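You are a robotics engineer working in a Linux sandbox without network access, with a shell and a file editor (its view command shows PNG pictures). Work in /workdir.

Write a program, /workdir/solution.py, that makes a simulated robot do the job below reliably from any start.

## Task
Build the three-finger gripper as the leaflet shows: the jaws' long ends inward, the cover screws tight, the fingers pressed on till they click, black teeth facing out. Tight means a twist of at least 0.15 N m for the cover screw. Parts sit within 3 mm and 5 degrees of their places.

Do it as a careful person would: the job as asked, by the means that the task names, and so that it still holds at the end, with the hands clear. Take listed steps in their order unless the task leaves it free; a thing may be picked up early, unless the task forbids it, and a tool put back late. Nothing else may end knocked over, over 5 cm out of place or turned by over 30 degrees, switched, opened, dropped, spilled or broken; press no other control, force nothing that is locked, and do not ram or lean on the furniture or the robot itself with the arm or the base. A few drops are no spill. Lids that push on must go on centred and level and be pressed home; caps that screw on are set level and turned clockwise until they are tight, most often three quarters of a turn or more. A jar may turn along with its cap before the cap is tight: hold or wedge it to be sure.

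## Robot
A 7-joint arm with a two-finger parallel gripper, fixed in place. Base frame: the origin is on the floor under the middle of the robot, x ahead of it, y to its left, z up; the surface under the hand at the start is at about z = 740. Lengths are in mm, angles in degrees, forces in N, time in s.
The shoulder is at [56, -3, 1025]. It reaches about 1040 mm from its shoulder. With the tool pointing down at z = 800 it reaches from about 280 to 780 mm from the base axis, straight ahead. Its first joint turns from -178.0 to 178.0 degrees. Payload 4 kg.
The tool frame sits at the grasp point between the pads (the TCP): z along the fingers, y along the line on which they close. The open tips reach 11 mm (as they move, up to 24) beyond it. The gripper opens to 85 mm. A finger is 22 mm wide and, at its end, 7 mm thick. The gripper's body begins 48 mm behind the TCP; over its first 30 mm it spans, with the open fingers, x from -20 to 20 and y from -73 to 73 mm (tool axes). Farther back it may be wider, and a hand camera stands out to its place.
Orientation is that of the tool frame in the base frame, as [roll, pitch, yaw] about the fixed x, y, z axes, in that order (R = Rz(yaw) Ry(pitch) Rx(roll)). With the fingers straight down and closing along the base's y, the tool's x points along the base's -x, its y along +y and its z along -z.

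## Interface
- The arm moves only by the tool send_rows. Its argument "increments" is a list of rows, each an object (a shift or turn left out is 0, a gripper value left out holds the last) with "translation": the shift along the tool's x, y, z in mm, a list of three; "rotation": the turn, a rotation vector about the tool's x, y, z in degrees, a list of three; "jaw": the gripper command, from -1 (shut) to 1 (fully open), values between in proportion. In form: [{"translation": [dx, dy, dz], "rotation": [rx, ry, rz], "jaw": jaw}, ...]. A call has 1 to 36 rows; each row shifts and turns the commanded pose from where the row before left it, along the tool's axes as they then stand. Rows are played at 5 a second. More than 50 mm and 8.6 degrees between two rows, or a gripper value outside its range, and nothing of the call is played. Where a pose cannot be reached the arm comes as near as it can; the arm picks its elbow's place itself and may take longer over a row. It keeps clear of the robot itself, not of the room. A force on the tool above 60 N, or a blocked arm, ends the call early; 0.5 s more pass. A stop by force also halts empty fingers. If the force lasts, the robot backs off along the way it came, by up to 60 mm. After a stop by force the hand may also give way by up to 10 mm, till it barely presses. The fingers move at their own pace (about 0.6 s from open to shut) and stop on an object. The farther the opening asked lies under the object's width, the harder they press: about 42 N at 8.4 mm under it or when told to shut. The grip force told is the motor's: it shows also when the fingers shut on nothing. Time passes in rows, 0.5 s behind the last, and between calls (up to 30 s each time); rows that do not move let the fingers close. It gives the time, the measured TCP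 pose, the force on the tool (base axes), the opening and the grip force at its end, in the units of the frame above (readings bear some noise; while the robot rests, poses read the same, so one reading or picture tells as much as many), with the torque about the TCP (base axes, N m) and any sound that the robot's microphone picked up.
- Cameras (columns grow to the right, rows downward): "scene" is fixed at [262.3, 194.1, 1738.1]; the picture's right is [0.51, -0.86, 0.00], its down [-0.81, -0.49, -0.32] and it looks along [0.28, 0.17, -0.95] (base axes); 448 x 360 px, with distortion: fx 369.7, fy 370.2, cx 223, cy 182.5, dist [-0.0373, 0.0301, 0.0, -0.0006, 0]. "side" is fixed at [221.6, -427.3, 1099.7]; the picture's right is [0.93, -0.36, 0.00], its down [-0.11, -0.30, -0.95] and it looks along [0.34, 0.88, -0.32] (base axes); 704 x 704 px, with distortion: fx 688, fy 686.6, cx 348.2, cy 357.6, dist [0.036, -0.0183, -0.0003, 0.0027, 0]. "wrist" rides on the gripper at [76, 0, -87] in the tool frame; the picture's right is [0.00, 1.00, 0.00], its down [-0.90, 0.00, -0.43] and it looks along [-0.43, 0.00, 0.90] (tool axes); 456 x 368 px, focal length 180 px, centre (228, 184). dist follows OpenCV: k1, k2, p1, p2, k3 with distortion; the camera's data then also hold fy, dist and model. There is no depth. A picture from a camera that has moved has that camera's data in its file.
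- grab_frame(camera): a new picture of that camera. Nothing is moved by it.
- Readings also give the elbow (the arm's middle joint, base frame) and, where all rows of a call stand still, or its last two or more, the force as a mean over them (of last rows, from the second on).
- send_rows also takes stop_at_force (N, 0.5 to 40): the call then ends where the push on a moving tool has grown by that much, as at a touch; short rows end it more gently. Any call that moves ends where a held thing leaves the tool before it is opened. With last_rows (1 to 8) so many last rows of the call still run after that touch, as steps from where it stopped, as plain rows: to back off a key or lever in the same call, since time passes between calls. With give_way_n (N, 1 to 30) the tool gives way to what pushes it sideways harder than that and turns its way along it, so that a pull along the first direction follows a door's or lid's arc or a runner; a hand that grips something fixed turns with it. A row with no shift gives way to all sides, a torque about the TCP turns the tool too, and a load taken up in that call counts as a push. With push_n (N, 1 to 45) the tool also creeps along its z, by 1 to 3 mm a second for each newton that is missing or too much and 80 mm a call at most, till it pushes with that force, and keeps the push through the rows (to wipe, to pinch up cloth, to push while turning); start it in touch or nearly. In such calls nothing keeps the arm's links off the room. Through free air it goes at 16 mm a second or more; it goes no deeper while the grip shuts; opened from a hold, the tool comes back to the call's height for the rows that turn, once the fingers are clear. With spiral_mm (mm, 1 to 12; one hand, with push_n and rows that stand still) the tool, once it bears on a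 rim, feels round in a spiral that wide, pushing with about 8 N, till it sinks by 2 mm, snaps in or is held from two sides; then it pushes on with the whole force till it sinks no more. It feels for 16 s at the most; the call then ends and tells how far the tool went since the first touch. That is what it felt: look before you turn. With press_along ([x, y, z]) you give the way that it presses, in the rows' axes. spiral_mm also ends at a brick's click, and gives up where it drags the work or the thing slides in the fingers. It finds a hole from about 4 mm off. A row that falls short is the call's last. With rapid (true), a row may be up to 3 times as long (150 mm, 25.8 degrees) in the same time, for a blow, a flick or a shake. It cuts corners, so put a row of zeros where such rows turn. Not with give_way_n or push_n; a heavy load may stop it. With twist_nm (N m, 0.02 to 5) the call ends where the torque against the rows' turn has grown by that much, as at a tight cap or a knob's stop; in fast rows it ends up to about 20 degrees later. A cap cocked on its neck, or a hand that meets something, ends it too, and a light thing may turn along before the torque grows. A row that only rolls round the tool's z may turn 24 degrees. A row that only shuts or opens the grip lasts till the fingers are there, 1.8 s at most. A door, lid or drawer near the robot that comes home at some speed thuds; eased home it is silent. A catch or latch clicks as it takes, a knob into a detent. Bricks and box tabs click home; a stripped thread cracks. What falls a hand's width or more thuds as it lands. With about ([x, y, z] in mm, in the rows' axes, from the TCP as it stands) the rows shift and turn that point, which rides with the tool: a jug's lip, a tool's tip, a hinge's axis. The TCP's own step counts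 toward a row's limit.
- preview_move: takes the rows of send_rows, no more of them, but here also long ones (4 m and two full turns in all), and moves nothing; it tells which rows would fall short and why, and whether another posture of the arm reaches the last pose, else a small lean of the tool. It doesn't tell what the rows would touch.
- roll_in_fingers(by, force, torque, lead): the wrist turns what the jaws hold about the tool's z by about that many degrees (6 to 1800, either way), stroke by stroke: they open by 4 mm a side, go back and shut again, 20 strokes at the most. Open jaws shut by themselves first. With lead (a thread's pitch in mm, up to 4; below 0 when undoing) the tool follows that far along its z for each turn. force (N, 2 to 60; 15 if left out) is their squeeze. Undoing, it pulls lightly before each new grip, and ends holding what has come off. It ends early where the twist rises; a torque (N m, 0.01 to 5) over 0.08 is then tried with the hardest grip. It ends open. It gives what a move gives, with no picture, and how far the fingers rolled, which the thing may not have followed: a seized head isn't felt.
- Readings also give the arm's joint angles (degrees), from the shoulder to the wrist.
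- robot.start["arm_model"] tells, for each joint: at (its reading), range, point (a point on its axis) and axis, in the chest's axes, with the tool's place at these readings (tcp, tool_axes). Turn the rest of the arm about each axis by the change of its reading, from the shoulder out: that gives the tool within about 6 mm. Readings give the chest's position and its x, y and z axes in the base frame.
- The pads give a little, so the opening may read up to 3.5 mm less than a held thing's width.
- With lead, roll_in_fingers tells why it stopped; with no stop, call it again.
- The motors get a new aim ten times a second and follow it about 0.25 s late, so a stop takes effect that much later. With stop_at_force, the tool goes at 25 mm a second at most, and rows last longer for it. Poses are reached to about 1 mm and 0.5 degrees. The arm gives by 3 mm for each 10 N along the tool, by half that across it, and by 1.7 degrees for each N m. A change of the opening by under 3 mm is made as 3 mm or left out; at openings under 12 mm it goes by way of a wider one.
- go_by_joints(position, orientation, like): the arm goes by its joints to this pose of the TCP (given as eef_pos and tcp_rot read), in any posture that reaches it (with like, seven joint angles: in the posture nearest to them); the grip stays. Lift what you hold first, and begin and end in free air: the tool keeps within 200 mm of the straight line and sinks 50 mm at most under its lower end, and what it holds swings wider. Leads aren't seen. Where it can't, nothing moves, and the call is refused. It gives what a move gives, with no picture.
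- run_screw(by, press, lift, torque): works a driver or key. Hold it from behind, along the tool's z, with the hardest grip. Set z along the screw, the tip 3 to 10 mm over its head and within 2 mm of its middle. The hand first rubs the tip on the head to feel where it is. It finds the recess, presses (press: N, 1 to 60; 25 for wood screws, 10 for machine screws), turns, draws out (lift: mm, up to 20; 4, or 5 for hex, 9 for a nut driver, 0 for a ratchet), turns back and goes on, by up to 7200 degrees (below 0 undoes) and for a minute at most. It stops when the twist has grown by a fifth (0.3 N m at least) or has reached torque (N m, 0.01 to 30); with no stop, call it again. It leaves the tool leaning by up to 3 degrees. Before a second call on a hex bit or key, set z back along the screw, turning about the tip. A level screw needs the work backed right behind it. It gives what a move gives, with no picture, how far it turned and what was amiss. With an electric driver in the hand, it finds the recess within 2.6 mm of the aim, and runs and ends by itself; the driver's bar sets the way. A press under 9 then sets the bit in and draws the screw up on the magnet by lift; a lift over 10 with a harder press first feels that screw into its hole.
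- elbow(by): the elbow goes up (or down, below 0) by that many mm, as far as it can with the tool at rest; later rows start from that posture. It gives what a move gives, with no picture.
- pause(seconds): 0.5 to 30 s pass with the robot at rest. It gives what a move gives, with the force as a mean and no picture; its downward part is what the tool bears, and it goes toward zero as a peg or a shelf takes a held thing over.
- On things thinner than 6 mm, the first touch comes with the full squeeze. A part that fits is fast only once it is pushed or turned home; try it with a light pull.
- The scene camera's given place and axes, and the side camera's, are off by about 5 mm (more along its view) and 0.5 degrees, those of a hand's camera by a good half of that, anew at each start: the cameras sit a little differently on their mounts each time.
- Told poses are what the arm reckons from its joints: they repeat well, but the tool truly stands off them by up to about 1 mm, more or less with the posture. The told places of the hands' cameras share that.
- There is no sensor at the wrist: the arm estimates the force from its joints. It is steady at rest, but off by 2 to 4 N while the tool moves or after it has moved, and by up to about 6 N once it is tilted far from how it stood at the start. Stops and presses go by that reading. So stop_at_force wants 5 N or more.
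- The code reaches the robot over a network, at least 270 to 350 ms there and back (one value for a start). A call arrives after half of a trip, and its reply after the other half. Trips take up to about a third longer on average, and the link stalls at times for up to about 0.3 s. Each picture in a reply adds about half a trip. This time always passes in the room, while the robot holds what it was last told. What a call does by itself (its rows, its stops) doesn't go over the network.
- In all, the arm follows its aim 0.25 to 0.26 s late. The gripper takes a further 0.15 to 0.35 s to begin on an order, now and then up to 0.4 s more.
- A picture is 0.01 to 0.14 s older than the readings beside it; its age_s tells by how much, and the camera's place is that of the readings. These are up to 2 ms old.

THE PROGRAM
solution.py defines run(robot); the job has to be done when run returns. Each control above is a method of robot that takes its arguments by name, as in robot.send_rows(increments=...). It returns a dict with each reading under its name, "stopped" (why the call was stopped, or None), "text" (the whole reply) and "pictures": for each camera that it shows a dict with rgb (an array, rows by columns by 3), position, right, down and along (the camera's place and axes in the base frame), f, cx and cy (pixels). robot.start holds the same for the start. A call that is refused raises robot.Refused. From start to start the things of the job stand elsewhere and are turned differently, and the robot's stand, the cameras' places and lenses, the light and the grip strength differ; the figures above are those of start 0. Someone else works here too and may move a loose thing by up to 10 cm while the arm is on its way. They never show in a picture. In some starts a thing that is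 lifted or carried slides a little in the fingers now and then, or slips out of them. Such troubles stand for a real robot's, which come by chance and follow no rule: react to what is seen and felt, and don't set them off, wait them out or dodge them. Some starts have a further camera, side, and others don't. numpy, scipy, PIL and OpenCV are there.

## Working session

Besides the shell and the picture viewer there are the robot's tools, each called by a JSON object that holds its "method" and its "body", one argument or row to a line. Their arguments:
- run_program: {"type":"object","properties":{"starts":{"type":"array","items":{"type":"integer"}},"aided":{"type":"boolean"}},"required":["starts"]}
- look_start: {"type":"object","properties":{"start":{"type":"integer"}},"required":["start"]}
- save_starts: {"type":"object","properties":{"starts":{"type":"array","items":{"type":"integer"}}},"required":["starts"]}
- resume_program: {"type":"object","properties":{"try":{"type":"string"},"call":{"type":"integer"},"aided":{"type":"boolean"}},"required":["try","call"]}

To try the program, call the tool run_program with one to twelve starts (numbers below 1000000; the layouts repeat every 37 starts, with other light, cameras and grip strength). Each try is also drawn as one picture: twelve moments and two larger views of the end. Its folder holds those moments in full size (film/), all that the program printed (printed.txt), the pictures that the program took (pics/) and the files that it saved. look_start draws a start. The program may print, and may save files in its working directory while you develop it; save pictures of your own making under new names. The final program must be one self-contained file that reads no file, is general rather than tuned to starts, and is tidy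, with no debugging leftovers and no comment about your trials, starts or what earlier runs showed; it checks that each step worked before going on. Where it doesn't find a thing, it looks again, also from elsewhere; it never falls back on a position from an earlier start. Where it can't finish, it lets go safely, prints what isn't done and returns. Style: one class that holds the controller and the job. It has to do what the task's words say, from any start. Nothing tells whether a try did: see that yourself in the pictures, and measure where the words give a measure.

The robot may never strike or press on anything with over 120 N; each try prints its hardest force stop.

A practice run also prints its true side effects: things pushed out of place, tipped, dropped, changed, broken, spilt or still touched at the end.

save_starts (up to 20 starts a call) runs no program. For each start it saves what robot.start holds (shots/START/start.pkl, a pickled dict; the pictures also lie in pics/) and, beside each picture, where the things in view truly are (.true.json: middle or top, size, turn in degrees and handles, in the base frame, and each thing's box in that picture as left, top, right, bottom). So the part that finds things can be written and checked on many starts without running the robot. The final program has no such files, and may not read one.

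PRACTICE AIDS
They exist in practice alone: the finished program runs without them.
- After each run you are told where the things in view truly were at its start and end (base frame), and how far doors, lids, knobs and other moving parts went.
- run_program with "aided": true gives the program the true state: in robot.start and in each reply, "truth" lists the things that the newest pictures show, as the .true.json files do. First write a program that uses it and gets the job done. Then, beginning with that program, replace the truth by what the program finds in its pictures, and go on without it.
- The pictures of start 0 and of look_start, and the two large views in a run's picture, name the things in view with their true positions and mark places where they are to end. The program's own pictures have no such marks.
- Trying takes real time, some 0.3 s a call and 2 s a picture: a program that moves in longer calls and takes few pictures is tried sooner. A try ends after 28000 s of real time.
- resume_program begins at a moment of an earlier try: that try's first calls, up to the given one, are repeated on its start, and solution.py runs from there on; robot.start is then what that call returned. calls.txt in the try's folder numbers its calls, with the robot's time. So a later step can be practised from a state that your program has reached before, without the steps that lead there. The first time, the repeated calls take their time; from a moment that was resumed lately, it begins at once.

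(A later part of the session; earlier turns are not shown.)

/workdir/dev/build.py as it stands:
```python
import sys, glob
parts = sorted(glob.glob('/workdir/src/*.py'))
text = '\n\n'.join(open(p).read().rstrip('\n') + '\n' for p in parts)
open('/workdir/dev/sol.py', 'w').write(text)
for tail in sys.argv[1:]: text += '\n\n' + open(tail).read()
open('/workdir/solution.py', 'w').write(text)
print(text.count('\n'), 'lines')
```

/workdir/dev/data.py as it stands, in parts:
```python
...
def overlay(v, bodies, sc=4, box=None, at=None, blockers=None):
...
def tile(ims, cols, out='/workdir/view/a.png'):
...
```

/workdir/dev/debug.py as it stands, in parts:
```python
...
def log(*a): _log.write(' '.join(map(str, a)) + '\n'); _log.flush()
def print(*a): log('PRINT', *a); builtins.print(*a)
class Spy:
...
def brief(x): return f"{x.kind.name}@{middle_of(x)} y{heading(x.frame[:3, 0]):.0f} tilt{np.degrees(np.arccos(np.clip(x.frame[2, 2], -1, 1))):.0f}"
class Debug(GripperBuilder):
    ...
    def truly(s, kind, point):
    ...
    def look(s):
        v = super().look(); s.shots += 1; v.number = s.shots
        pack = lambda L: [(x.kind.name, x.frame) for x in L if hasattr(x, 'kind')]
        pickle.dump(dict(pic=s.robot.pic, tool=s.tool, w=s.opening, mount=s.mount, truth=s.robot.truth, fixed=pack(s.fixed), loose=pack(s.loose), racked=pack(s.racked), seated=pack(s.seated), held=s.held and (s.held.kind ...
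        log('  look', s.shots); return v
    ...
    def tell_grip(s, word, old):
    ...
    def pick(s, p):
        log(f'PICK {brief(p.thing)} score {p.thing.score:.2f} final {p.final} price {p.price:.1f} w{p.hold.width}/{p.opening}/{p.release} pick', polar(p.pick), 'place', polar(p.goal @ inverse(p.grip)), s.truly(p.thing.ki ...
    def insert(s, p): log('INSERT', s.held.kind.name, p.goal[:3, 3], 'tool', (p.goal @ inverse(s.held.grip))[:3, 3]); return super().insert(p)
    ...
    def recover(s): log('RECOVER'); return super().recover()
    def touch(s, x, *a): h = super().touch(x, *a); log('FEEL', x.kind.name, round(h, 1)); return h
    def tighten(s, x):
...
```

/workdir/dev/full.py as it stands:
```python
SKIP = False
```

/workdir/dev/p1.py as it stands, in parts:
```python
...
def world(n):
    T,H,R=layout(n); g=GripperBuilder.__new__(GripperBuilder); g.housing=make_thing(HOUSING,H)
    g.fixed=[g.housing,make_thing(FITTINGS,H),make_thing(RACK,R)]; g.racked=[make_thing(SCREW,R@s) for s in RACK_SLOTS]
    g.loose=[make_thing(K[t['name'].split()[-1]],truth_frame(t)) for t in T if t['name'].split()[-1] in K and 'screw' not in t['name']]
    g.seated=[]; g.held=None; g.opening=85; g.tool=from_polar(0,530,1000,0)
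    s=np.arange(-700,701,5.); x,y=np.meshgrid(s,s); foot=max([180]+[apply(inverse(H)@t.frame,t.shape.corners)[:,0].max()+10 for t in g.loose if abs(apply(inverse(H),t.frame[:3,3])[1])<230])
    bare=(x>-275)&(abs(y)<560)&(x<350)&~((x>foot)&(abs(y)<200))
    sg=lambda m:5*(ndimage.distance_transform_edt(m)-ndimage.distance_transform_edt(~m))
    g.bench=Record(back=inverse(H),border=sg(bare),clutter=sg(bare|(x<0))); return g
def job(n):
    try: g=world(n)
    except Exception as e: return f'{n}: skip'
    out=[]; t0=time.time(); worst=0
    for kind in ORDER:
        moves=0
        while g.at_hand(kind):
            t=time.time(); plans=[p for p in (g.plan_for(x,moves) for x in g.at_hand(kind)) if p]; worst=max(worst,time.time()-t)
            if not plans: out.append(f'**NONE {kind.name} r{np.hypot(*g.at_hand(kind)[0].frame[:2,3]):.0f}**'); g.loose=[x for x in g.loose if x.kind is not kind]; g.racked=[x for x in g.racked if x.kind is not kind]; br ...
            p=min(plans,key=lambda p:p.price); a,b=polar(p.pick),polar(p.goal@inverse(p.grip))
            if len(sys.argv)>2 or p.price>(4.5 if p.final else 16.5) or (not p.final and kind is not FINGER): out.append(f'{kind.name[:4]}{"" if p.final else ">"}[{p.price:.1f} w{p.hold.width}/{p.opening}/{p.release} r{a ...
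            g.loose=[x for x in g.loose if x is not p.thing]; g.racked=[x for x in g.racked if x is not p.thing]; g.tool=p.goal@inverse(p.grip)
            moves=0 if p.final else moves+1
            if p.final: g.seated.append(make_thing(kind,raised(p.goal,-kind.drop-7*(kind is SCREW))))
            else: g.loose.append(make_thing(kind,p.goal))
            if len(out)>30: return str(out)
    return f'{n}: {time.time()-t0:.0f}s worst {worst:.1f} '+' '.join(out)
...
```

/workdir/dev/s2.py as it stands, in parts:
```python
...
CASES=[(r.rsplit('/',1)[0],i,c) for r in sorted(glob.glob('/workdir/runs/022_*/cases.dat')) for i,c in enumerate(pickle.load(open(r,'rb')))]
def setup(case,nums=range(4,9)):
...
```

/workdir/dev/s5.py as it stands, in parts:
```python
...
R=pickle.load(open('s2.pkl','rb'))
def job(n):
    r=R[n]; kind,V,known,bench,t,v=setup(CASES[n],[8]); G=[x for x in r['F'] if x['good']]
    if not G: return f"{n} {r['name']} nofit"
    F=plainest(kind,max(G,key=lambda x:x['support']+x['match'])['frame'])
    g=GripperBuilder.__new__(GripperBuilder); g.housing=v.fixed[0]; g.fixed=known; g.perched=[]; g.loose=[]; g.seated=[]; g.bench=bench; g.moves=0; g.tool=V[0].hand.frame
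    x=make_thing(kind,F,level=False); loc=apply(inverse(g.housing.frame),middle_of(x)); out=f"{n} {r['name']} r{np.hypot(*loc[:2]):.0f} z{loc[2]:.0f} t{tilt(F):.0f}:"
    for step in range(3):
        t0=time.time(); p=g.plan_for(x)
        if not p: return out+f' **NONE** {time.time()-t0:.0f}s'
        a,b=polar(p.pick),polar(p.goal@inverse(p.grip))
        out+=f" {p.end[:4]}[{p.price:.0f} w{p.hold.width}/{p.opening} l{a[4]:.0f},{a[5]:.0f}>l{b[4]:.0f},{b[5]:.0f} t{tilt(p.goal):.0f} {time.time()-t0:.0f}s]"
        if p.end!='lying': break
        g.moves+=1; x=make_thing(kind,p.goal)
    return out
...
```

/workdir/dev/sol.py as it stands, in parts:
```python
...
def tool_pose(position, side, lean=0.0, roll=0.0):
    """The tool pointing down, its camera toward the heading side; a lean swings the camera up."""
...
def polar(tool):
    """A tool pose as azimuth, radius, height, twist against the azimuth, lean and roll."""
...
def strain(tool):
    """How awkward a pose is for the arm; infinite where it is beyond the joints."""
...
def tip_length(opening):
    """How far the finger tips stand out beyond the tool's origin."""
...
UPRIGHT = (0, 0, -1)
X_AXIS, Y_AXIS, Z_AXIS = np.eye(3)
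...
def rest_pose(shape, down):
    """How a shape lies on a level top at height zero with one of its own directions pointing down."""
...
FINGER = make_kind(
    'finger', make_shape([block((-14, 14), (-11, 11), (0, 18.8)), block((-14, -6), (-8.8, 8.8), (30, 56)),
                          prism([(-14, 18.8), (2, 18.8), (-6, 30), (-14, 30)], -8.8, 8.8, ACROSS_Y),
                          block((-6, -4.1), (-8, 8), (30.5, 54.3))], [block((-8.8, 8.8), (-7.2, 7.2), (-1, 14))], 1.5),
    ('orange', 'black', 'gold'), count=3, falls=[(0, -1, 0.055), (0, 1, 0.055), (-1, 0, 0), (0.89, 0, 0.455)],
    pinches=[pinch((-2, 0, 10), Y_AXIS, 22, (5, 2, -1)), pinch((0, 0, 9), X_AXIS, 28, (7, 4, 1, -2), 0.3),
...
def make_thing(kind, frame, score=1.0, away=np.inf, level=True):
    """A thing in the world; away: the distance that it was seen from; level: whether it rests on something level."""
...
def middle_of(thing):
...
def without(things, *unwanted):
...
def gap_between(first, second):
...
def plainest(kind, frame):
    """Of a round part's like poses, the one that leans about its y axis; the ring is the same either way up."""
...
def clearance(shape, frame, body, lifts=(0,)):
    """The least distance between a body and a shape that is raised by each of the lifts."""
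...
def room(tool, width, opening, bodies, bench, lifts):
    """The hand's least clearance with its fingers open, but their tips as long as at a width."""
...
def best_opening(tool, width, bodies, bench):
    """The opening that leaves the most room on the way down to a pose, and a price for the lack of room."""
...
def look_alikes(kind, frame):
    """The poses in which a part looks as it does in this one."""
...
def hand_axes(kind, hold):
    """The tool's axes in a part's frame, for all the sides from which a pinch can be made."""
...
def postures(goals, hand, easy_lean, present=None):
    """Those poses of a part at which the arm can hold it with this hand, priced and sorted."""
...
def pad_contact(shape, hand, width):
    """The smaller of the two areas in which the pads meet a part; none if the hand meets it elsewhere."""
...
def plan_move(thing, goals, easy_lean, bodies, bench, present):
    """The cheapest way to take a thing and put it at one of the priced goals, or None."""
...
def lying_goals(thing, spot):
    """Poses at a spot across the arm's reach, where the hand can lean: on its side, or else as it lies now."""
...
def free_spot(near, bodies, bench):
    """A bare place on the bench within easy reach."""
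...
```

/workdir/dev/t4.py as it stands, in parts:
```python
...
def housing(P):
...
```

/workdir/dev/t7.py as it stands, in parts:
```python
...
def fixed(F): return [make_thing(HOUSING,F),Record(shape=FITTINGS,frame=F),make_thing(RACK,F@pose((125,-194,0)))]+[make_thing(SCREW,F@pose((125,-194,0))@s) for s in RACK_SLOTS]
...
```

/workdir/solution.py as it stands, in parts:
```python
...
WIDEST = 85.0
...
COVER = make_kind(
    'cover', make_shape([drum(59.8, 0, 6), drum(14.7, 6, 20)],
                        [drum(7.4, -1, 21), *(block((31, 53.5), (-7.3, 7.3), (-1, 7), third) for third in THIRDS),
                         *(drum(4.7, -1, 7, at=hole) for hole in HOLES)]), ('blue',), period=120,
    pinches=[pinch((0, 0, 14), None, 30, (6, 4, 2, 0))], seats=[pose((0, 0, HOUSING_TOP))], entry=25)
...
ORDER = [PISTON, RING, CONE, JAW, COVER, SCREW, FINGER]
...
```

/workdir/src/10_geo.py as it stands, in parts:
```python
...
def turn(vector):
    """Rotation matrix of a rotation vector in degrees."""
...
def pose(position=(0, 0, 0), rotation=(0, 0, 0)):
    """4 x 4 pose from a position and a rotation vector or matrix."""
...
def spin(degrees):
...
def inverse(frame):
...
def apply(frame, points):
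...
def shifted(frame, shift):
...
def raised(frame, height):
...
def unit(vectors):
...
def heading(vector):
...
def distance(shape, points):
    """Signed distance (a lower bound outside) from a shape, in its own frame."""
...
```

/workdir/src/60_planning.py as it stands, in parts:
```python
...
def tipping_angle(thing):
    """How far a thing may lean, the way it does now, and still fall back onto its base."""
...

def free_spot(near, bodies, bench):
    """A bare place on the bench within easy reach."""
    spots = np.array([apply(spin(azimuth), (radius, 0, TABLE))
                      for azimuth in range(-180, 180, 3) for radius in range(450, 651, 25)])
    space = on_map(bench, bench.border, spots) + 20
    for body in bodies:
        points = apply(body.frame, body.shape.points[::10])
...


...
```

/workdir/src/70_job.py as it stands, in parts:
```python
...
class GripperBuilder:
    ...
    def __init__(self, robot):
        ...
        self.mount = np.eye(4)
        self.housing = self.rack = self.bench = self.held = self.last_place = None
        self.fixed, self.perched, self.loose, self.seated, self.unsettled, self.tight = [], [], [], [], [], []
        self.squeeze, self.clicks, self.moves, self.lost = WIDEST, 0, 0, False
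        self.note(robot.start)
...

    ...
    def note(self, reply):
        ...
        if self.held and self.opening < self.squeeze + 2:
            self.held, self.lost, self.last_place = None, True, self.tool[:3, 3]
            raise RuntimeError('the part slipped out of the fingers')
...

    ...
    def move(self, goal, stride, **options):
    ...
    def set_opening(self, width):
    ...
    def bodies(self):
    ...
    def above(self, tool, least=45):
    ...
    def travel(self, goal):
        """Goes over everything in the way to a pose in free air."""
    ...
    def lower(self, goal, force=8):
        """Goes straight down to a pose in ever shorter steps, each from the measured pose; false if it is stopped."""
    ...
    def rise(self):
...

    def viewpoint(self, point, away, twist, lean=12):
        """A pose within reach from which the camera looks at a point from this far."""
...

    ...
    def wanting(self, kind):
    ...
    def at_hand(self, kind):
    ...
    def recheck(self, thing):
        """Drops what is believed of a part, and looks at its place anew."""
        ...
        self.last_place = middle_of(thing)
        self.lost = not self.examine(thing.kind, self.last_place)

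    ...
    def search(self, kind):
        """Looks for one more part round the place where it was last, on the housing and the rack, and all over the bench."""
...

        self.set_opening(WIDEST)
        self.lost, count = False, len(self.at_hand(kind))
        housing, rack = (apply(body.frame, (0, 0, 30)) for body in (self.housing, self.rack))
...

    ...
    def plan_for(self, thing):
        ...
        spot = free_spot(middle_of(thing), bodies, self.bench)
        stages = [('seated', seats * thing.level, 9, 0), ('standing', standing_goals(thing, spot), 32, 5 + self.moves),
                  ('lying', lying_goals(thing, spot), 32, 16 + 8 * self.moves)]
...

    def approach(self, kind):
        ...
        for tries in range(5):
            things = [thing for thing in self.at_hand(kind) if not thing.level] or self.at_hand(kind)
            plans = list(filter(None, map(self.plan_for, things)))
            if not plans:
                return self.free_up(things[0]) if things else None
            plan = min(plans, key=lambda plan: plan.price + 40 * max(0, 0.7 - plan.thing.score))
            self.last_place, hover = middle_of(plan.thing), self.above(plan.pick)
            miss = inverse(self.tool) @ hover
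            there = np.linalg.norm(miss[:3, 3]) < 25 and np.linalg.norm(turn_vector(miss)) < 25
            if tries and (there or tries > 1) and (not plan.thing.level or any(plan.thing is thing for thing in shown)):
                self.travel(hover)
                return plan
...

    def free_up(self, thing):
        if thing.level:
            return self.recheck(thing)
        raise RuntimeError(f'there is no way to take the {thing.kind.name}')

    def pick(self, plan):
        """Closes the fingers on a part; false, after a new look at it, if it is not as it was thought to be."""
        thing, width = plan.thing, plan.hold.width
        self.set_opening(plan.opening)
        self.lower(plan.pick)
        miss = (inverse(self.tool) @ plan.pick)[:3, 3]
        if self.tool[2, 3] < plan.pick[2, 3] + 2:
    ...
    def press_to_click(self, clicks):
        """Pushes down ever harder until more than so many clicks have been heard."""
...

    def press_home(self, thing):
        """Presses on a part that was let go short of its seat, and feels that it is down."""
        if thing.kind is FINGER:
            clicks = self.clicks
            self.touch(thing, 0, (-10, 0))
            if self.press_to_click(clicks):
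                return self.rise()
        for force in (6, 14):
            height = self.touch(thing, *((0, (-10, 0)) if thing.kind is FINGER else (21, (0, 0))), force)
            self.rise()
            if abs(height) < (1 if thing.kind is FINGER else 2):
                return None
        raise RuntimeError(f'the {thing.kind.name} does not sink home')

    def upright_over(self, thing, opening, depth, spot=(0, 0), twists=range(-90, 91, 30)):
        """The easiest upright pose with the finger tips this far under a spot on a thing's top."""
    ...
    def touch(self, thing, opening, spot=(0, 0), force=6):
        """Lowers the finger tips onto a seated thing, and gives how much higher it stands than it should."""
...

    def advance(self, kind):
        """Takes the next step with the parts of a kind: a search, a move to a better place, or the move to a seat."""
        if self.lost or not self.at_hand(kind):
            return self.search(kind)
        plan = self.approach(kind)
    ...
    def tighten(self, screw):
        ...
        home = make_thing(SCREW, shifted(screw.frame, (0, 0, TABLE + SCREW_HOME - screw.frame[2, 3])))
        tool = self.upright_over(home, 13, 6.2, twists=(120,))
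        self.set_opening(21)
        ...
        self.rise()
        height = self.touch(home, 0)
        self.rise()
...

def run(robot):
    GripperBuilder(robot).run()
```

```bash
cd /workdir/dev; python3 - <<'EOF'
from s5 import *
r=R[44]; kind,V,known,bench,t,v=setup(CASES[44],[8]); F=plainest(kind,max([x for x in r['F'] if x['good']],key=lambda x:x['support']+x['match'])['frame'])
print(F, apply(F,kind.shape.corners)[:,2].min())
for b in known: print(b.kind.name, middle_of(b), clearance(kind.shape,F,b))
hold=kind.pinches[0]
for axes in list(hand_axes(kind,hold))[:36]:
    pivot=pose(hold.point,axes); middle=pivot@pose((0,0,-tip_length(14)))
    picks=postures([(0,f) for f in look_alikes(kind,F)],middle,32,V[0].hand.frame)
    if picks:
        out=[]
        for d in (12,6,2,-1):
            for s in (0,4,-4,8,-8):
                h=middle@pose((s,0,d)); out.append((d,s,int(pad_contact(kind.shape,h,14)),round(room(picks[0][1]@h,14,22,known,bench,(0,)),1)))
        print(polar(picks[0][1]@middle)[3:],len(picks),[o for o in out if o[2]>15 and o[3]>0])
EOF
```

```text
[[ -0.24  -0.61   0.76 694.64]
 [ -0.19   0.79   0.58 296.39]
 [ -0.95  -0.    -0.31 766.9 ]
 [  0.     0.     0.     1.  ]] 739.8957664564025
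housing [574.88 200.49 775.99] 5.0
rack [700.57 -19.38 797.  ] 5.0
air fittings [514.59 200.23 775.02] 5.0
screw [700.49  43.12 773.  ] 5.0
screw [700.53   7.12 773.  ] 5.0
screw [700.58 -28.88 773.  ] 5.0
jaw [472.66   0.37 757.  ] 5.0
finger [380.27 -93.41 750.48] 5.0
finger [ 541.24 -118.51  750.48] 5.0
jaw [436.09 149.42 757.  ] 5.0
finger [576.84 103.1  750.48] 5.0
jaw [735.53 168.84 757.  ] 5.0
gland ring [412.62 210.79 744.  ] 5.0
cone [406.67 495.87 747.  ] 5.0
cover [650.73 561.48 750.  ] 5.0
[-135.26  -34.     35.01] 1 []
[-141.78  -25.64   31.84] 1 []
[ 22.49  -0.47 -28.4 ] 1 [(-1, 0, 57, np.float64(2.2)), (-1, 4, 34, np.float64(2.1)), (-1, -4, 86, np.float64(2.2)), (-1, 8, 17, np.float64(2.1)), (-1, -8, 110, np.float64(2.2))]
[13.48 12.03 -0.  ] 5 [(6, 0, 147, np.float64(1.8)), (6, 4, 115, np.float64(2.6)), (6, -4, 163, np.float64(0.9)), (6, 8, 84, np.float64(3.4)), (6, -8, 166, np.float64(0.1)), (2, 0, 110, 5.0), (2, 4, 78, 5.0), (2, -4, 137, np.float64(4.9)), (2, 8, 47, 5.0), (2, -8, 156, np.float64(4.0)), (-1, 0, 70, 5.0), (-1, 4, 39, 5.0), (-1, -4, 101, 5.0), (-1, 8, 17, 5.0), (-1, -8, 131, 5.0)]
[13.55 22.03 -0.  ] 5 [(6, 0, 152, np.float64(0.2)), (6, 4, 116, np.float64(1.7)), (6, 8, 81, np.float64(3.2)), (2, 0, 114, np.float64(4.0)), (2, 4, 78, 5.0), (2, 8, 43, 5.0), (-1, 0, 83, 5.0), (-1, 4, 47, 5.0), (-1, 8, 18, 5.0)]
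[13.61 32.03 -0.  ] 5 [(6, 8, 80, np.float64(3.3)), (2, 8, 44, 5.0), (-1, 8, 22, 5.0)]
[13.66 42.03 -0.  ] 4 []
[13.71 52.03 -0.  ] 3 []
```

```bash
cd /workdir/dev; python3 - <<'EOF'
from s5 import *
r=R[44]; kind,V,known,bench,t,v=setup(CASES[44],[8]); F=plainest(kind,max([x for x in r['F'] if x['good']],key=lambda x:x['support']+x['match'])['frame'])
x=make_thing(kind,F); spot=free_spot(middle_of(x),known,bench); print(spot)
hold=kind.pinches[0]
for axes in list(hand_axes(kind,hold)):
    pivot=pose(hold.point,axes); middle=pivot@pose((0,0,-tip_length(14)))
    picks=postures([(0,f) for f in look_alikes(kind,F)],middle,32,V[0].hand.frame)
    if picks:
        pl=postures(lying_goals(x,spot),middle,32); h=middle@pose((0,0,2))
        print([(round(p,1),polar(f@middle)[3:].round(), best_opening(f@h,14,known+[make_thing(kind,f)],bench)) for p,f in picks[:2]],[(round(p,1),polar(f@middle)[3:].round(),best_opening(f@h,14,known+[make_thing(kind,f)],bench)) for p,f in pl[:2]])
print(plan_move(x,lying_goals(x,spot),32,known,bench,V[0].hand.frame))
EOF
```

```text
[390.15 351.29 740.  ]
[(np.float64(14.9), array([-135.,  -34.,   35.]), (inf, None))] [(np.float64(1.7), array([ 91., -42.,   0.]), (inf, None)), (np.float64(1.7), array([-91., -42.,  -0.]), (inf, None))]
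[(np.float64(11.5), array([-142.,  -26.,   32.]), (inf, None))] [(np.float64(1.0), array([ 91., -32.,   0.]), (inf, None)), (np.float64(1.1), array([-91., -32.,   0.]), (inf, None))]
[(np.float64(8.6), array([ 22.,  -0., -28.]), (inf, None))] []
[(np.float64(0.6), array([13., 12., -0.]), (0.0, 26)), (np.float64(3.4), array([ 21.,  11., -15.]), (np.float64(0.5702253222995615), 22))] []
[(np.float64(0.8), array([14., 22., -0.]), (np.float64(0.2565782870954957), 26)), (np.float64(3.6), array([ 4., 21., 15.]), (inf, None))] []
[(np.float64(1.5), array([14., 32., -0.]), (inf, None)), (np.float64(4.2), array([ 1., 30., 17.]), (inf, None))] []
[(np.float64(5.6), array([14., 42., -0.]), (inf, None)), (np.float64(8.2), array([ 30.,  40., -19.]), (inf, None))] []
[(np.float64(10.3), array([14., 52., -0.]), (inf, None)), (np.float64(13.5), array([ 35.,  49., -22.]), (inf, None))] []
None
```

```bash
cd /workdir; cat > dev/ed.py <<'EOF'
def sub(f, a, b, n=1):
    f='/workdir/src/'+f; s = open(f).read(); assert s.count(a) >= 1, (f, a); s = s.replace(a, b) if n == 0 else s.replace(a, b, n); open(f, 'w').write(s)
def between(f, a, b, new):
    f='/workdir/src/'+f; s = open(f).read(); i = s.index(a); j = s.index(b, i) if b else len(s); open(f, 'w').write(s[:i] + new + s[j:])
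EOF
cd dev; python3 - <<'EOF'
from ed import *
f='60_planning.py'
between(f,'def present_rest','def tipping_angle','''def present_rests(thing, tilt=180):
    """The poses in which a thing now lies, at the origin; righted until it leans by this tilt at most."""
    down = -thing.frame[2, :3]
    angle = min(tilt, np.degrees(np.arccos(np.clip(-down[2], -1, 1))))
    rest = rest_pose(thing.shape, turn(unit(np.cross(UPRIGHT, down + 1e-6 * X_AXIS)) * angle) @ UPRIGHT)
    return [rest] if thing.kind.period or angle < 1 else [rest, rest @ spin(180)]


''')
between(f,'    return [(price, raised(pose(spot), height)','def stood_up','''    return [(price, raised(pose(spot), height) @ spin(angle) @ rest)
            for tilt, height, price in ways if tilt < 0.87 * tipping_angle(thing)
            for rest in present_rests(thing, tilt) for angle in range(0, 360, 15)]


def lying_goals(thing, spot):
    """Poses at a spot across the arm's reach, where the hand can lean: on its side, or else as it lies now."""
    return [(price + abs(angle - 90) / 10, pose(spot) @ spin(heading(spot) + side * angle - heading(rest[:3, 2])) @ rest)
            for tilt, price in ((120, 0), (180, 9)) for rest in present_rests(thing, tilt)
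            for side in (1, -1) for angle in (75, 90, 105)]


''')
EOF
python3 build.py; OMP_NUM_THREADS=1 python3 s5.py "[0,6,7,8,14,27,33,39,44,52,62,63,71,72,89]"
```

```text
1557 lines
0 1/0 scre r165 z5 t76: stan[12 w13/25 l26,0>l-50,-0 t0 2s]
6 11/0 scre r101 z5 t77: stan[17 w13/25 l-7,-0>l60,0 t10 3s]
7 11/1 scre r97 z5 t77: lyin[24 w13/21 l6,15>l7,0 t77 4s] stan[13 w13/25 l27,0>l-50,0 t0 3s]
8 11/2 scre r146 z6 t80: lyin[20 w13/25 l-20,-0>l-20,0 t80 3s] stan[14 w13/25 l30,0>l-50,0 t0 3s]
14 13/2 cone r240 z6 t179: lyin[20 w38/50 l9,-1>l-50,0 t120 2s] stan[17 w38/50 l-40,0>l20,0 t60 3s]
27 16/2 cone r174 z8 t178: lyin[18 w38/50 l29,2>l-30,-0 t120 2s] stan[17 w38/50 l-40,0>l20,0 t60 3s]
33 16/8 scre r66 z22 t175: **NONE** 19s
39 17/1 scre r90 z7 t83: **NONE** 13s
44 19/0 pist r184 z17 t108: lyin[18 w14/26 l12,-0>l12,-0 t108 1s] stan[17 w14/26 l48,0>l-60,0 t0 1s]
52 19/8 scre r91 z6 t75: **NONE** 8s
62 3/6 scre r111 z5 t74: lyin[18 w13/25 l4,0>l4,0 t74 4s] seat[11 w13/25 l64,0>l-10,0 t0 3s]
63 3/7 scre r91 z11 t179: lyin[28 w8/16 l29,-0>l-30,-0 t120 14s] stan[21 w13/25 l60,-0>l-50,-0 t10 3s]
71 31/4 scre r241 z11 t179: lyin[22 w13/21 l19,-1>l-40,0 t120 3s] lyin[25 w13/25 l0,-0>l0,0 t120 5s] stan[21 w13/25 l60,0>l-50,0 t10 3s]
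72 31/5 scre r148 z11 t179: lyin[23 w13/25 l19,0>l-40,0 t120 4s] lyin[26 w13/25 l-0,0>l-0,0 t120 5s] stan[23 w13/25 l60,-0>l-50,-0 t10 4s]
89 7/6 scre r169 z6 t79: lyin[30 w8/13 l-11,0>l-11,0 t79 7s] stan[14 w13/25 l29,0>l-50,0 t0 3s]
```

```bash
cd /workdir/dev; python3 - <<'EOF'
from ed import *
f='60_planning.py'
sub(f,'def free_spot','''def plan_drag(thing, bodies, bench):
    """A pose with the shut finger tips on top of a part, and the way to draw it into the open."""
    def space(way):
        points = middle_of(thing) + np.outer((5, 12, 25), way)
        return np.min([distance(body.shape, apply(inverse(body.frame), points)) for body in bodies], 0).sum()

    corners = apply(thing.frame, thing.shape.corners)
    top = corners[corners[:, 2] > corners[:, 2].max() - 0.5].mean(0) + tip_length(0) * Z_AXIS
    for way in sorted((apply(spin(angle), X_AXIS) for angle in range(0, 360, 30)), key=space, reverse=True)[:5]:
        for back in (7, 0, -6, -11):
            for tool in sorted((tool_pose(top - back * way, heading(way) + side) for side in range(0, 360, 90)), key=strain):
                if strain(tool) < 10 and all(room(shifted(tool, step * way), 0, 0, bodies, bench, (-1, 15, 40)) > 0.3
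                                             for step in (0, 15, 30)):
                    return tool, 30 * way
    raise RuntimeError(f'there is no way to take the {thing.kind.name}')


def free_spot''')
f='70_job.py'
between(f,'    def free_up','    def pick(','''    def free_up(self, thing):
        """Where no grip has room: a closer look at the part, and after that a light drag away from what hems it in."""
        if not thing.level:
            tool, way = plan_drag(thing, without(self.bodies(), thing), self.bench)
            self.touch(tool, 0, 5)
            self.move(raised(self.tool, -1.2), 2)
            self.move(shifted(self.tool, way - 1.2 * Z_AXIS), 3, stop_at_force=14)
            self.rise()
        self.recheck(thing)

''')
between(f,'    def press_home','    def advance','''    def press_home(self, thing):
        """Presses on a part that was let go short of its seat, and feels that it is down."""
        opening, spot = (0, (-10, 0)) if thing.kind is FINGER else (21, (0, 0))
        tool, clicks = upright_over(thing, opening, 0, spot), self.clicks
        for force in (6, 14):
            height = self.touch(tool, opening, force)
            clicked = thing.kind is FINGER and self.press_to_click(clicks)
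            self.rise()
            if clicked or abs(height) < (1 if thing.kind is FINGER else 2):
                return
        raise RuntimeError(f'the {thing.kind.name} does not sink home')

''')
sub(f,'    def viewpoint(','''    def touch(self, tool, opening, force=6):
        """Lowers the finger tips onto something that they should meet at a pose; gives how much higher they meet it."""
        self.set_opening(opening)
        self.travel(self.above(tool, 20))
        self.lower(raised(tool, 3), 6)
        self.move(raised(tool, -3 - force / 3), 1, stop_at_force=force)
        return self.tool[2, 3] - tool[2, 3]

    def viewpoint(''')
sub(f,'self.upright_over(home, 13','upright_over(home, 13')
sub(f,'self.touch(home, 0)','self.touch(upright_over(home, 0, 0), 0)')
sub('60_planning.py','def plan_drag','''def upright_over(thing, opening, depth, spot=(0, 0), twists=range(-90, 91, 30)):
    """The easiest upright pose with the finger tips this far under a spot on an upright thing's top."""
    tips = apply(thing.frame, (*spot, thing.shape.high[2] - depth + tip_length(opening)))
    return min((tool_pose(tips, heading(tips) + twist) for twist in twists), key=strain)


def plan_drag''')
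s=open('debug.py').read()
s=s.replace("racked=pack(s.racked)","racked=pack(s.perched)").replace("final {p.final}","{p.end}").replace("super().pick(p); s.tell_grip('pick', p.grip)","ok = super().pick(p); s.tell_grip('pick', p.grip) if ok else log('PICK FAILED'); return ok")
s=s.replace("    def touch(s, x, *a): h = super().touch(x, *a); log('FEEL', x.kind.name, round(h, 1)); return h","""    def touch(s, *a): h = super().touch(*a); log('FEEL', round(h, 1)); return h
    def free_up(s, x): log('FREE UP', brief(x), x.level); return super().free_up(x)
    def examine(s, k, p):
        log('EXAMINE', k.name, p); r = super().examine(k, p); log('EXAMINED', r, [f'{brief(x)} {x.score:.2f} ' + s.truly(k, middle_of(x)) for x in s.perched if not x.level], 'wanting', s.wanting(k)); return r""")
s=s.replace("def run(robot):","""_fit_stray = fit_stray
def fit_stray(clues, near): x = _fit_stray(clues, near); log('  stray', near, brief(x), f'{x.score:.2f}'); return x
def run(robot):""")
open('debug.py','w').write(s)
s=open('s5.py').read()
s=s.replace("if not p: return out+f' **NONE** {time.time()-t0:.0f}s'","""if not p:
            try: tool,way=plan_drag(x,known,bench); return out+f' drag {apply(inverse(g.housing.frame),tool[:3,3])} from {loc} way {inverse(g.housing.frame)[:3,:3]@way} {polar(tool)[3]:.0f}'
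            except RuntimeError: return out+' **NONE**'""")
open('s5.py','w').write(s)
EOF
python3 build.py; OMP_NUM_THREADS=1 python3 s5.py "[33,39,49,52]"; sed -i 's/g.racked/g.perched/g; s/g.plan_for(x,moves)/g.plan_for(x)/; s/p.final/(p.end=="seated")/g; s/        moves=0$/        g.moves=0/; s/moves=0 if (p.end=="seated") else moves+1/g.moves=0 if (p.end=="seated") else g.moves+1/' p1.py; sed -i "s/{\"\" if (p.end==\"seated\") else \">\"}/{p.end[:2]}/" p1.py; grep -n "LOOSE" t5.py t6.py t7.py | head -3; OMP_NUM_THREADS=1 timeout 500 python3 p1.py "[0,3,6,7,10,12,14,15,24,25]"
```

```text
1577 lines
33 16/8 scre r66 z22 t175: **NONE**
39 17/1 scre r90 z7 t83: **NONE**
49 19/5 jaw r7 z52 t91: **NONE**
52 19/8 scre r91 z6 t75: drag [  6.29 -82.58  37.99] from [  2.16 -91.41   5.72] way [30.   -0.13  0.01] 79
t7.py:9:    found=find(LOOSE,v,known,wanted); dt=time.time()-t; out=[]
t7.py:10:    B=[b for b in bodies_of(v,F) if b.kind in LOOSE]; used=set()
t7.py:27:    for k in LOOSE:
0: 60s worst 10.6 conese[9.0 w38/50/46 r833 t5 l20>t17 l20] covese[7.5 w30/42/38 r837 t-15 l20>t33 l20] fingly[17.6 w28/40/40 r734 t-73 l3>t88 l3] fingly[19.9 w56/68/68 r807 t-8 l20>t1 l20] fingly[21.2 w56/68/68 r619 t-111 l-20>t1 l-20]
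3: 32s worst 3.8 jawst[6.6 w16/28/28 r641 t-18 l-0>t-2 l-0] covese[7.3 w30/42/38 r820 t4 l20>t36 l20] fingly[17.8 w28/40/40 r730 t10 l7>t-92 l7] fingly[19.9 w56/68/68 r559 t-75 l-10>t1 l-10]
6: 43s worst 6.0 glanse[4.7 w55/67/67 r790 t5 l10>t17 l10] covese[7.3 w30/42/42 r836 t4 l20>t-28 l20] fingly[17.1 w28/40/40 r480 t-2 l-7>t88 l-7] fingly[17.6 w28/40/40 r698 t-68 l7>t92 l7]
7: 29s worst 5.2 covese[7.2 w30/42/42 r833 t20 l20>t-22 l20] fingst[19.8 w28/40/40 r789 t94 l23>t-121 l-48] fingse[9.5 w10/22/22 r564 t56 l-22>t5 l-0] fingly[21.7 w56/68/68 r851 t-13 l20>t1 l20]
10: 29s worst 4.7 fingse[9.5 w10/22/22 r550 t-52 l-22>t8 l-0]
12: 26s worst 4.4 fingst[16.8 w28/33/40 r701 t-106 l33>t130 l-50]
14: 23s worst 3.2 fingly[17.5 w28/40/40 r706 t-50 l-3>t-92 l-3] fingly[23.3 w28/40/40 r805 t104 l-17>t87 l-17]
15: 32s worst 4.2 jawse[7.7 w12/20/24 r775 t71 l-0>t-22 l-0] covest[10.1 w30/42/42 r867 t5 l30>t61 l30] fingly[18.4 w28/40/40 r640 t-22 l7>t-92 l7]
24: 50s worst 7.9 fingly[17.2 w28/40/40 r457 t-38 l-7>t-88 l-7] fingly[19.8 w56/68/68 r572 t-80 l-10>t1 l-10] fingly[19.8 w56/68/68 r475 t-37 l10>t-0 l10]
25: 52s worst 7.3 fingly[17.2 w28/40/40 r611 t-90 l-7>t-88 l-7]
```

```bash
cd /workdir/dev; sed -i "s/seats \* thing.level, 9, 0/seats * thing.level, 8.5, 0/" ../src/70_job.py; python3 build.py; python3 - <<'EOF'
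from s5 import *
ims=[]
for n in (33,39,52):
    r=R[n]; kind,V,known,bench,t,v=setup(CASES[n],[8,6]); F=plainest(kind,max([x for x in r['F'] if x['good']],key=lambda x:x['support']+x['match'])['frame'])
    x=make_thing(kind,F); H=inverse(v.fixed[0].frame)
    print(n,apply(H,middle_of(x)),[(b.kind.name,apply(H,middle_of(b)).round()) for b in known if gap_between(b,x)<70])
    ims+=[overlay(w,[x],3,110) for w in V]
tile(ims,6)
EOF
```

```text
1577 lines
33 [ 43.02 -50.56  21.63] [('housing', array([-0.,  0., 36.])), ('piston', array([ -2., -57., 104.])), ('jaw', array([ 44., -73.,  27.])), ('jaw', array([-10., -60.,  89.])), ('screw', array([49., -0., 69.]))]
39 [-17.7  -88.47   6.81] [('jaw', array([-18., -31.,  75.])), ('finger', array([-21., -99.,  10.]))]
52 [  2.16 -91.41   5.72] [('jaw', array([  56., -125.,    9.])), ('finger', array([  2., -97.,  11.]))]
```

View /workdir/view/a.png

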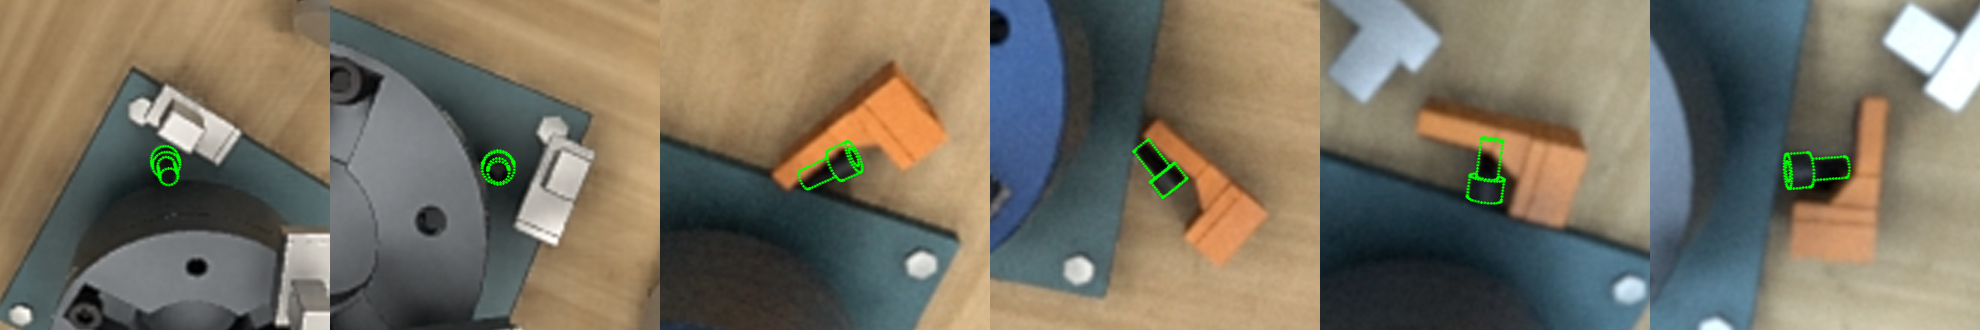

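```bash
cd /workdir/dev; python3 - <<'EOF'
from ed import *
f='70_job.py'
sub(f,"""        self.housing = self.rack = self.bench = self.held = self.last_place = None""","""        self.housing = self.rack = self.bench = self.held = self.lost = self.last_place = None""")
sub(f,"self.squeeze, self.clicks, self.moves, self.lost = WIDEST, 0, 0, False","self.squeeze, self.clicks, self.moves = WIDEST, 0, 0")
sub(f,"self.held, self.lost, self.last_place = None, True, self.tool[:3, 3]","self.held, self.lost, self.last_place = None, self.held.kind, self.tool[:3, 3]")
sub(f,"self.lost = not self.examine(thing.kind, self.last_place)","self.lost = None if self.examine(thing.kind, self.last_place) else thing.kind")
sub(f,"self.lost, count = False, len","self.lost, count = None, len")
sub(f,"return self.search(kind)","return self.search(self.lost or kind)")
sub(f,"        stages = [('seated', seats * thing.level, 8.5, 0),","        ready = thing.level and kind is next(filter(self.wanting, ORDER))\n        stages = [('seated', seats * ready, 8.5, 0),")
between(f,"            things = [thing for thing in self.at_hand(kind) if not","            plan = min(plans, key=lambda plan: plan.price + 40",'''            things = [thing for thing in self.at_hand(kind) if not thing.level] or self.at_hand(kind)
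            if not things:
                return None
            plans = list(filter(None, map(self.plan_for, things)))
            if not plans and not things[0].level:
                neighbours = [other for other in self.loose if gap_between(other, things[0]) < other.shape.radius + 35]
                plans = list(filter(None, map(self.plan_for, neighbours)))
            if not plans:
                return self.free_up(things[0])
''')
EOF
cat > stress.py <<'EOF'
class Stress(Debug):
    armed = False
    def __init__(s, robot):
        s.rng = np.random.default_rng(int(np.asarray(robot.start['pictures']['wrist']['rgb'], float).sum()) % 100000 + SEED); s.count = {}; super().__init__(robot)
    def pick(s, p):
        ok = super().pick(p); k = p.thing.kind
        s.armed = ok and s.count.get(k.name, 0) < (k.count + 1) // 2 and s.rng.random() < (0.6 if p.end == 'seated' else 0.15) * (0.4 if k is COVER else 1)
        return ok
    def send(s, rows, **o):
        if s.armed and s.held and len(rows) > 8 and not o:
            s.armed = False; kind = s.held.kind; s.count[kind.name] = s.count.get(kind.name, 0) + 1
            k = int(s.rng.uniform(0.3, 1) * (len(rows) - 2)); s.held = None; s.squeeze = min(85, s.opening + 16)
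            rows = rows[:k + 4] + [{}] * 3; rows[k] = dict(rows[k], jaw=2 * s.squeeze / 85 - 1); super().send(rows)
            s.lost, s.last_place = kind, s.tool[:3, 3]; log('TESTDROP', kind.name, apply(inverse(s.housing.frame), s.tool[:3, 3]))
            raise RuntimeError('test drop')
        return super().send(rows, **o)
SEED = 0
def run(robot):
    g = Stress(Spy(robot))
    try: g.run()
    except Exception: log(traceback.format_exc()); builtins.print(traceback.format_exc()[-500:])
    log('CPU', time.process_time())
EOF
python3 build.py full.py debug.py stress.py && python3 -m pyflakes ../solution.py 2>&1 | head
```

```text
1684 lines
python3.13: No module named pyflakes
```

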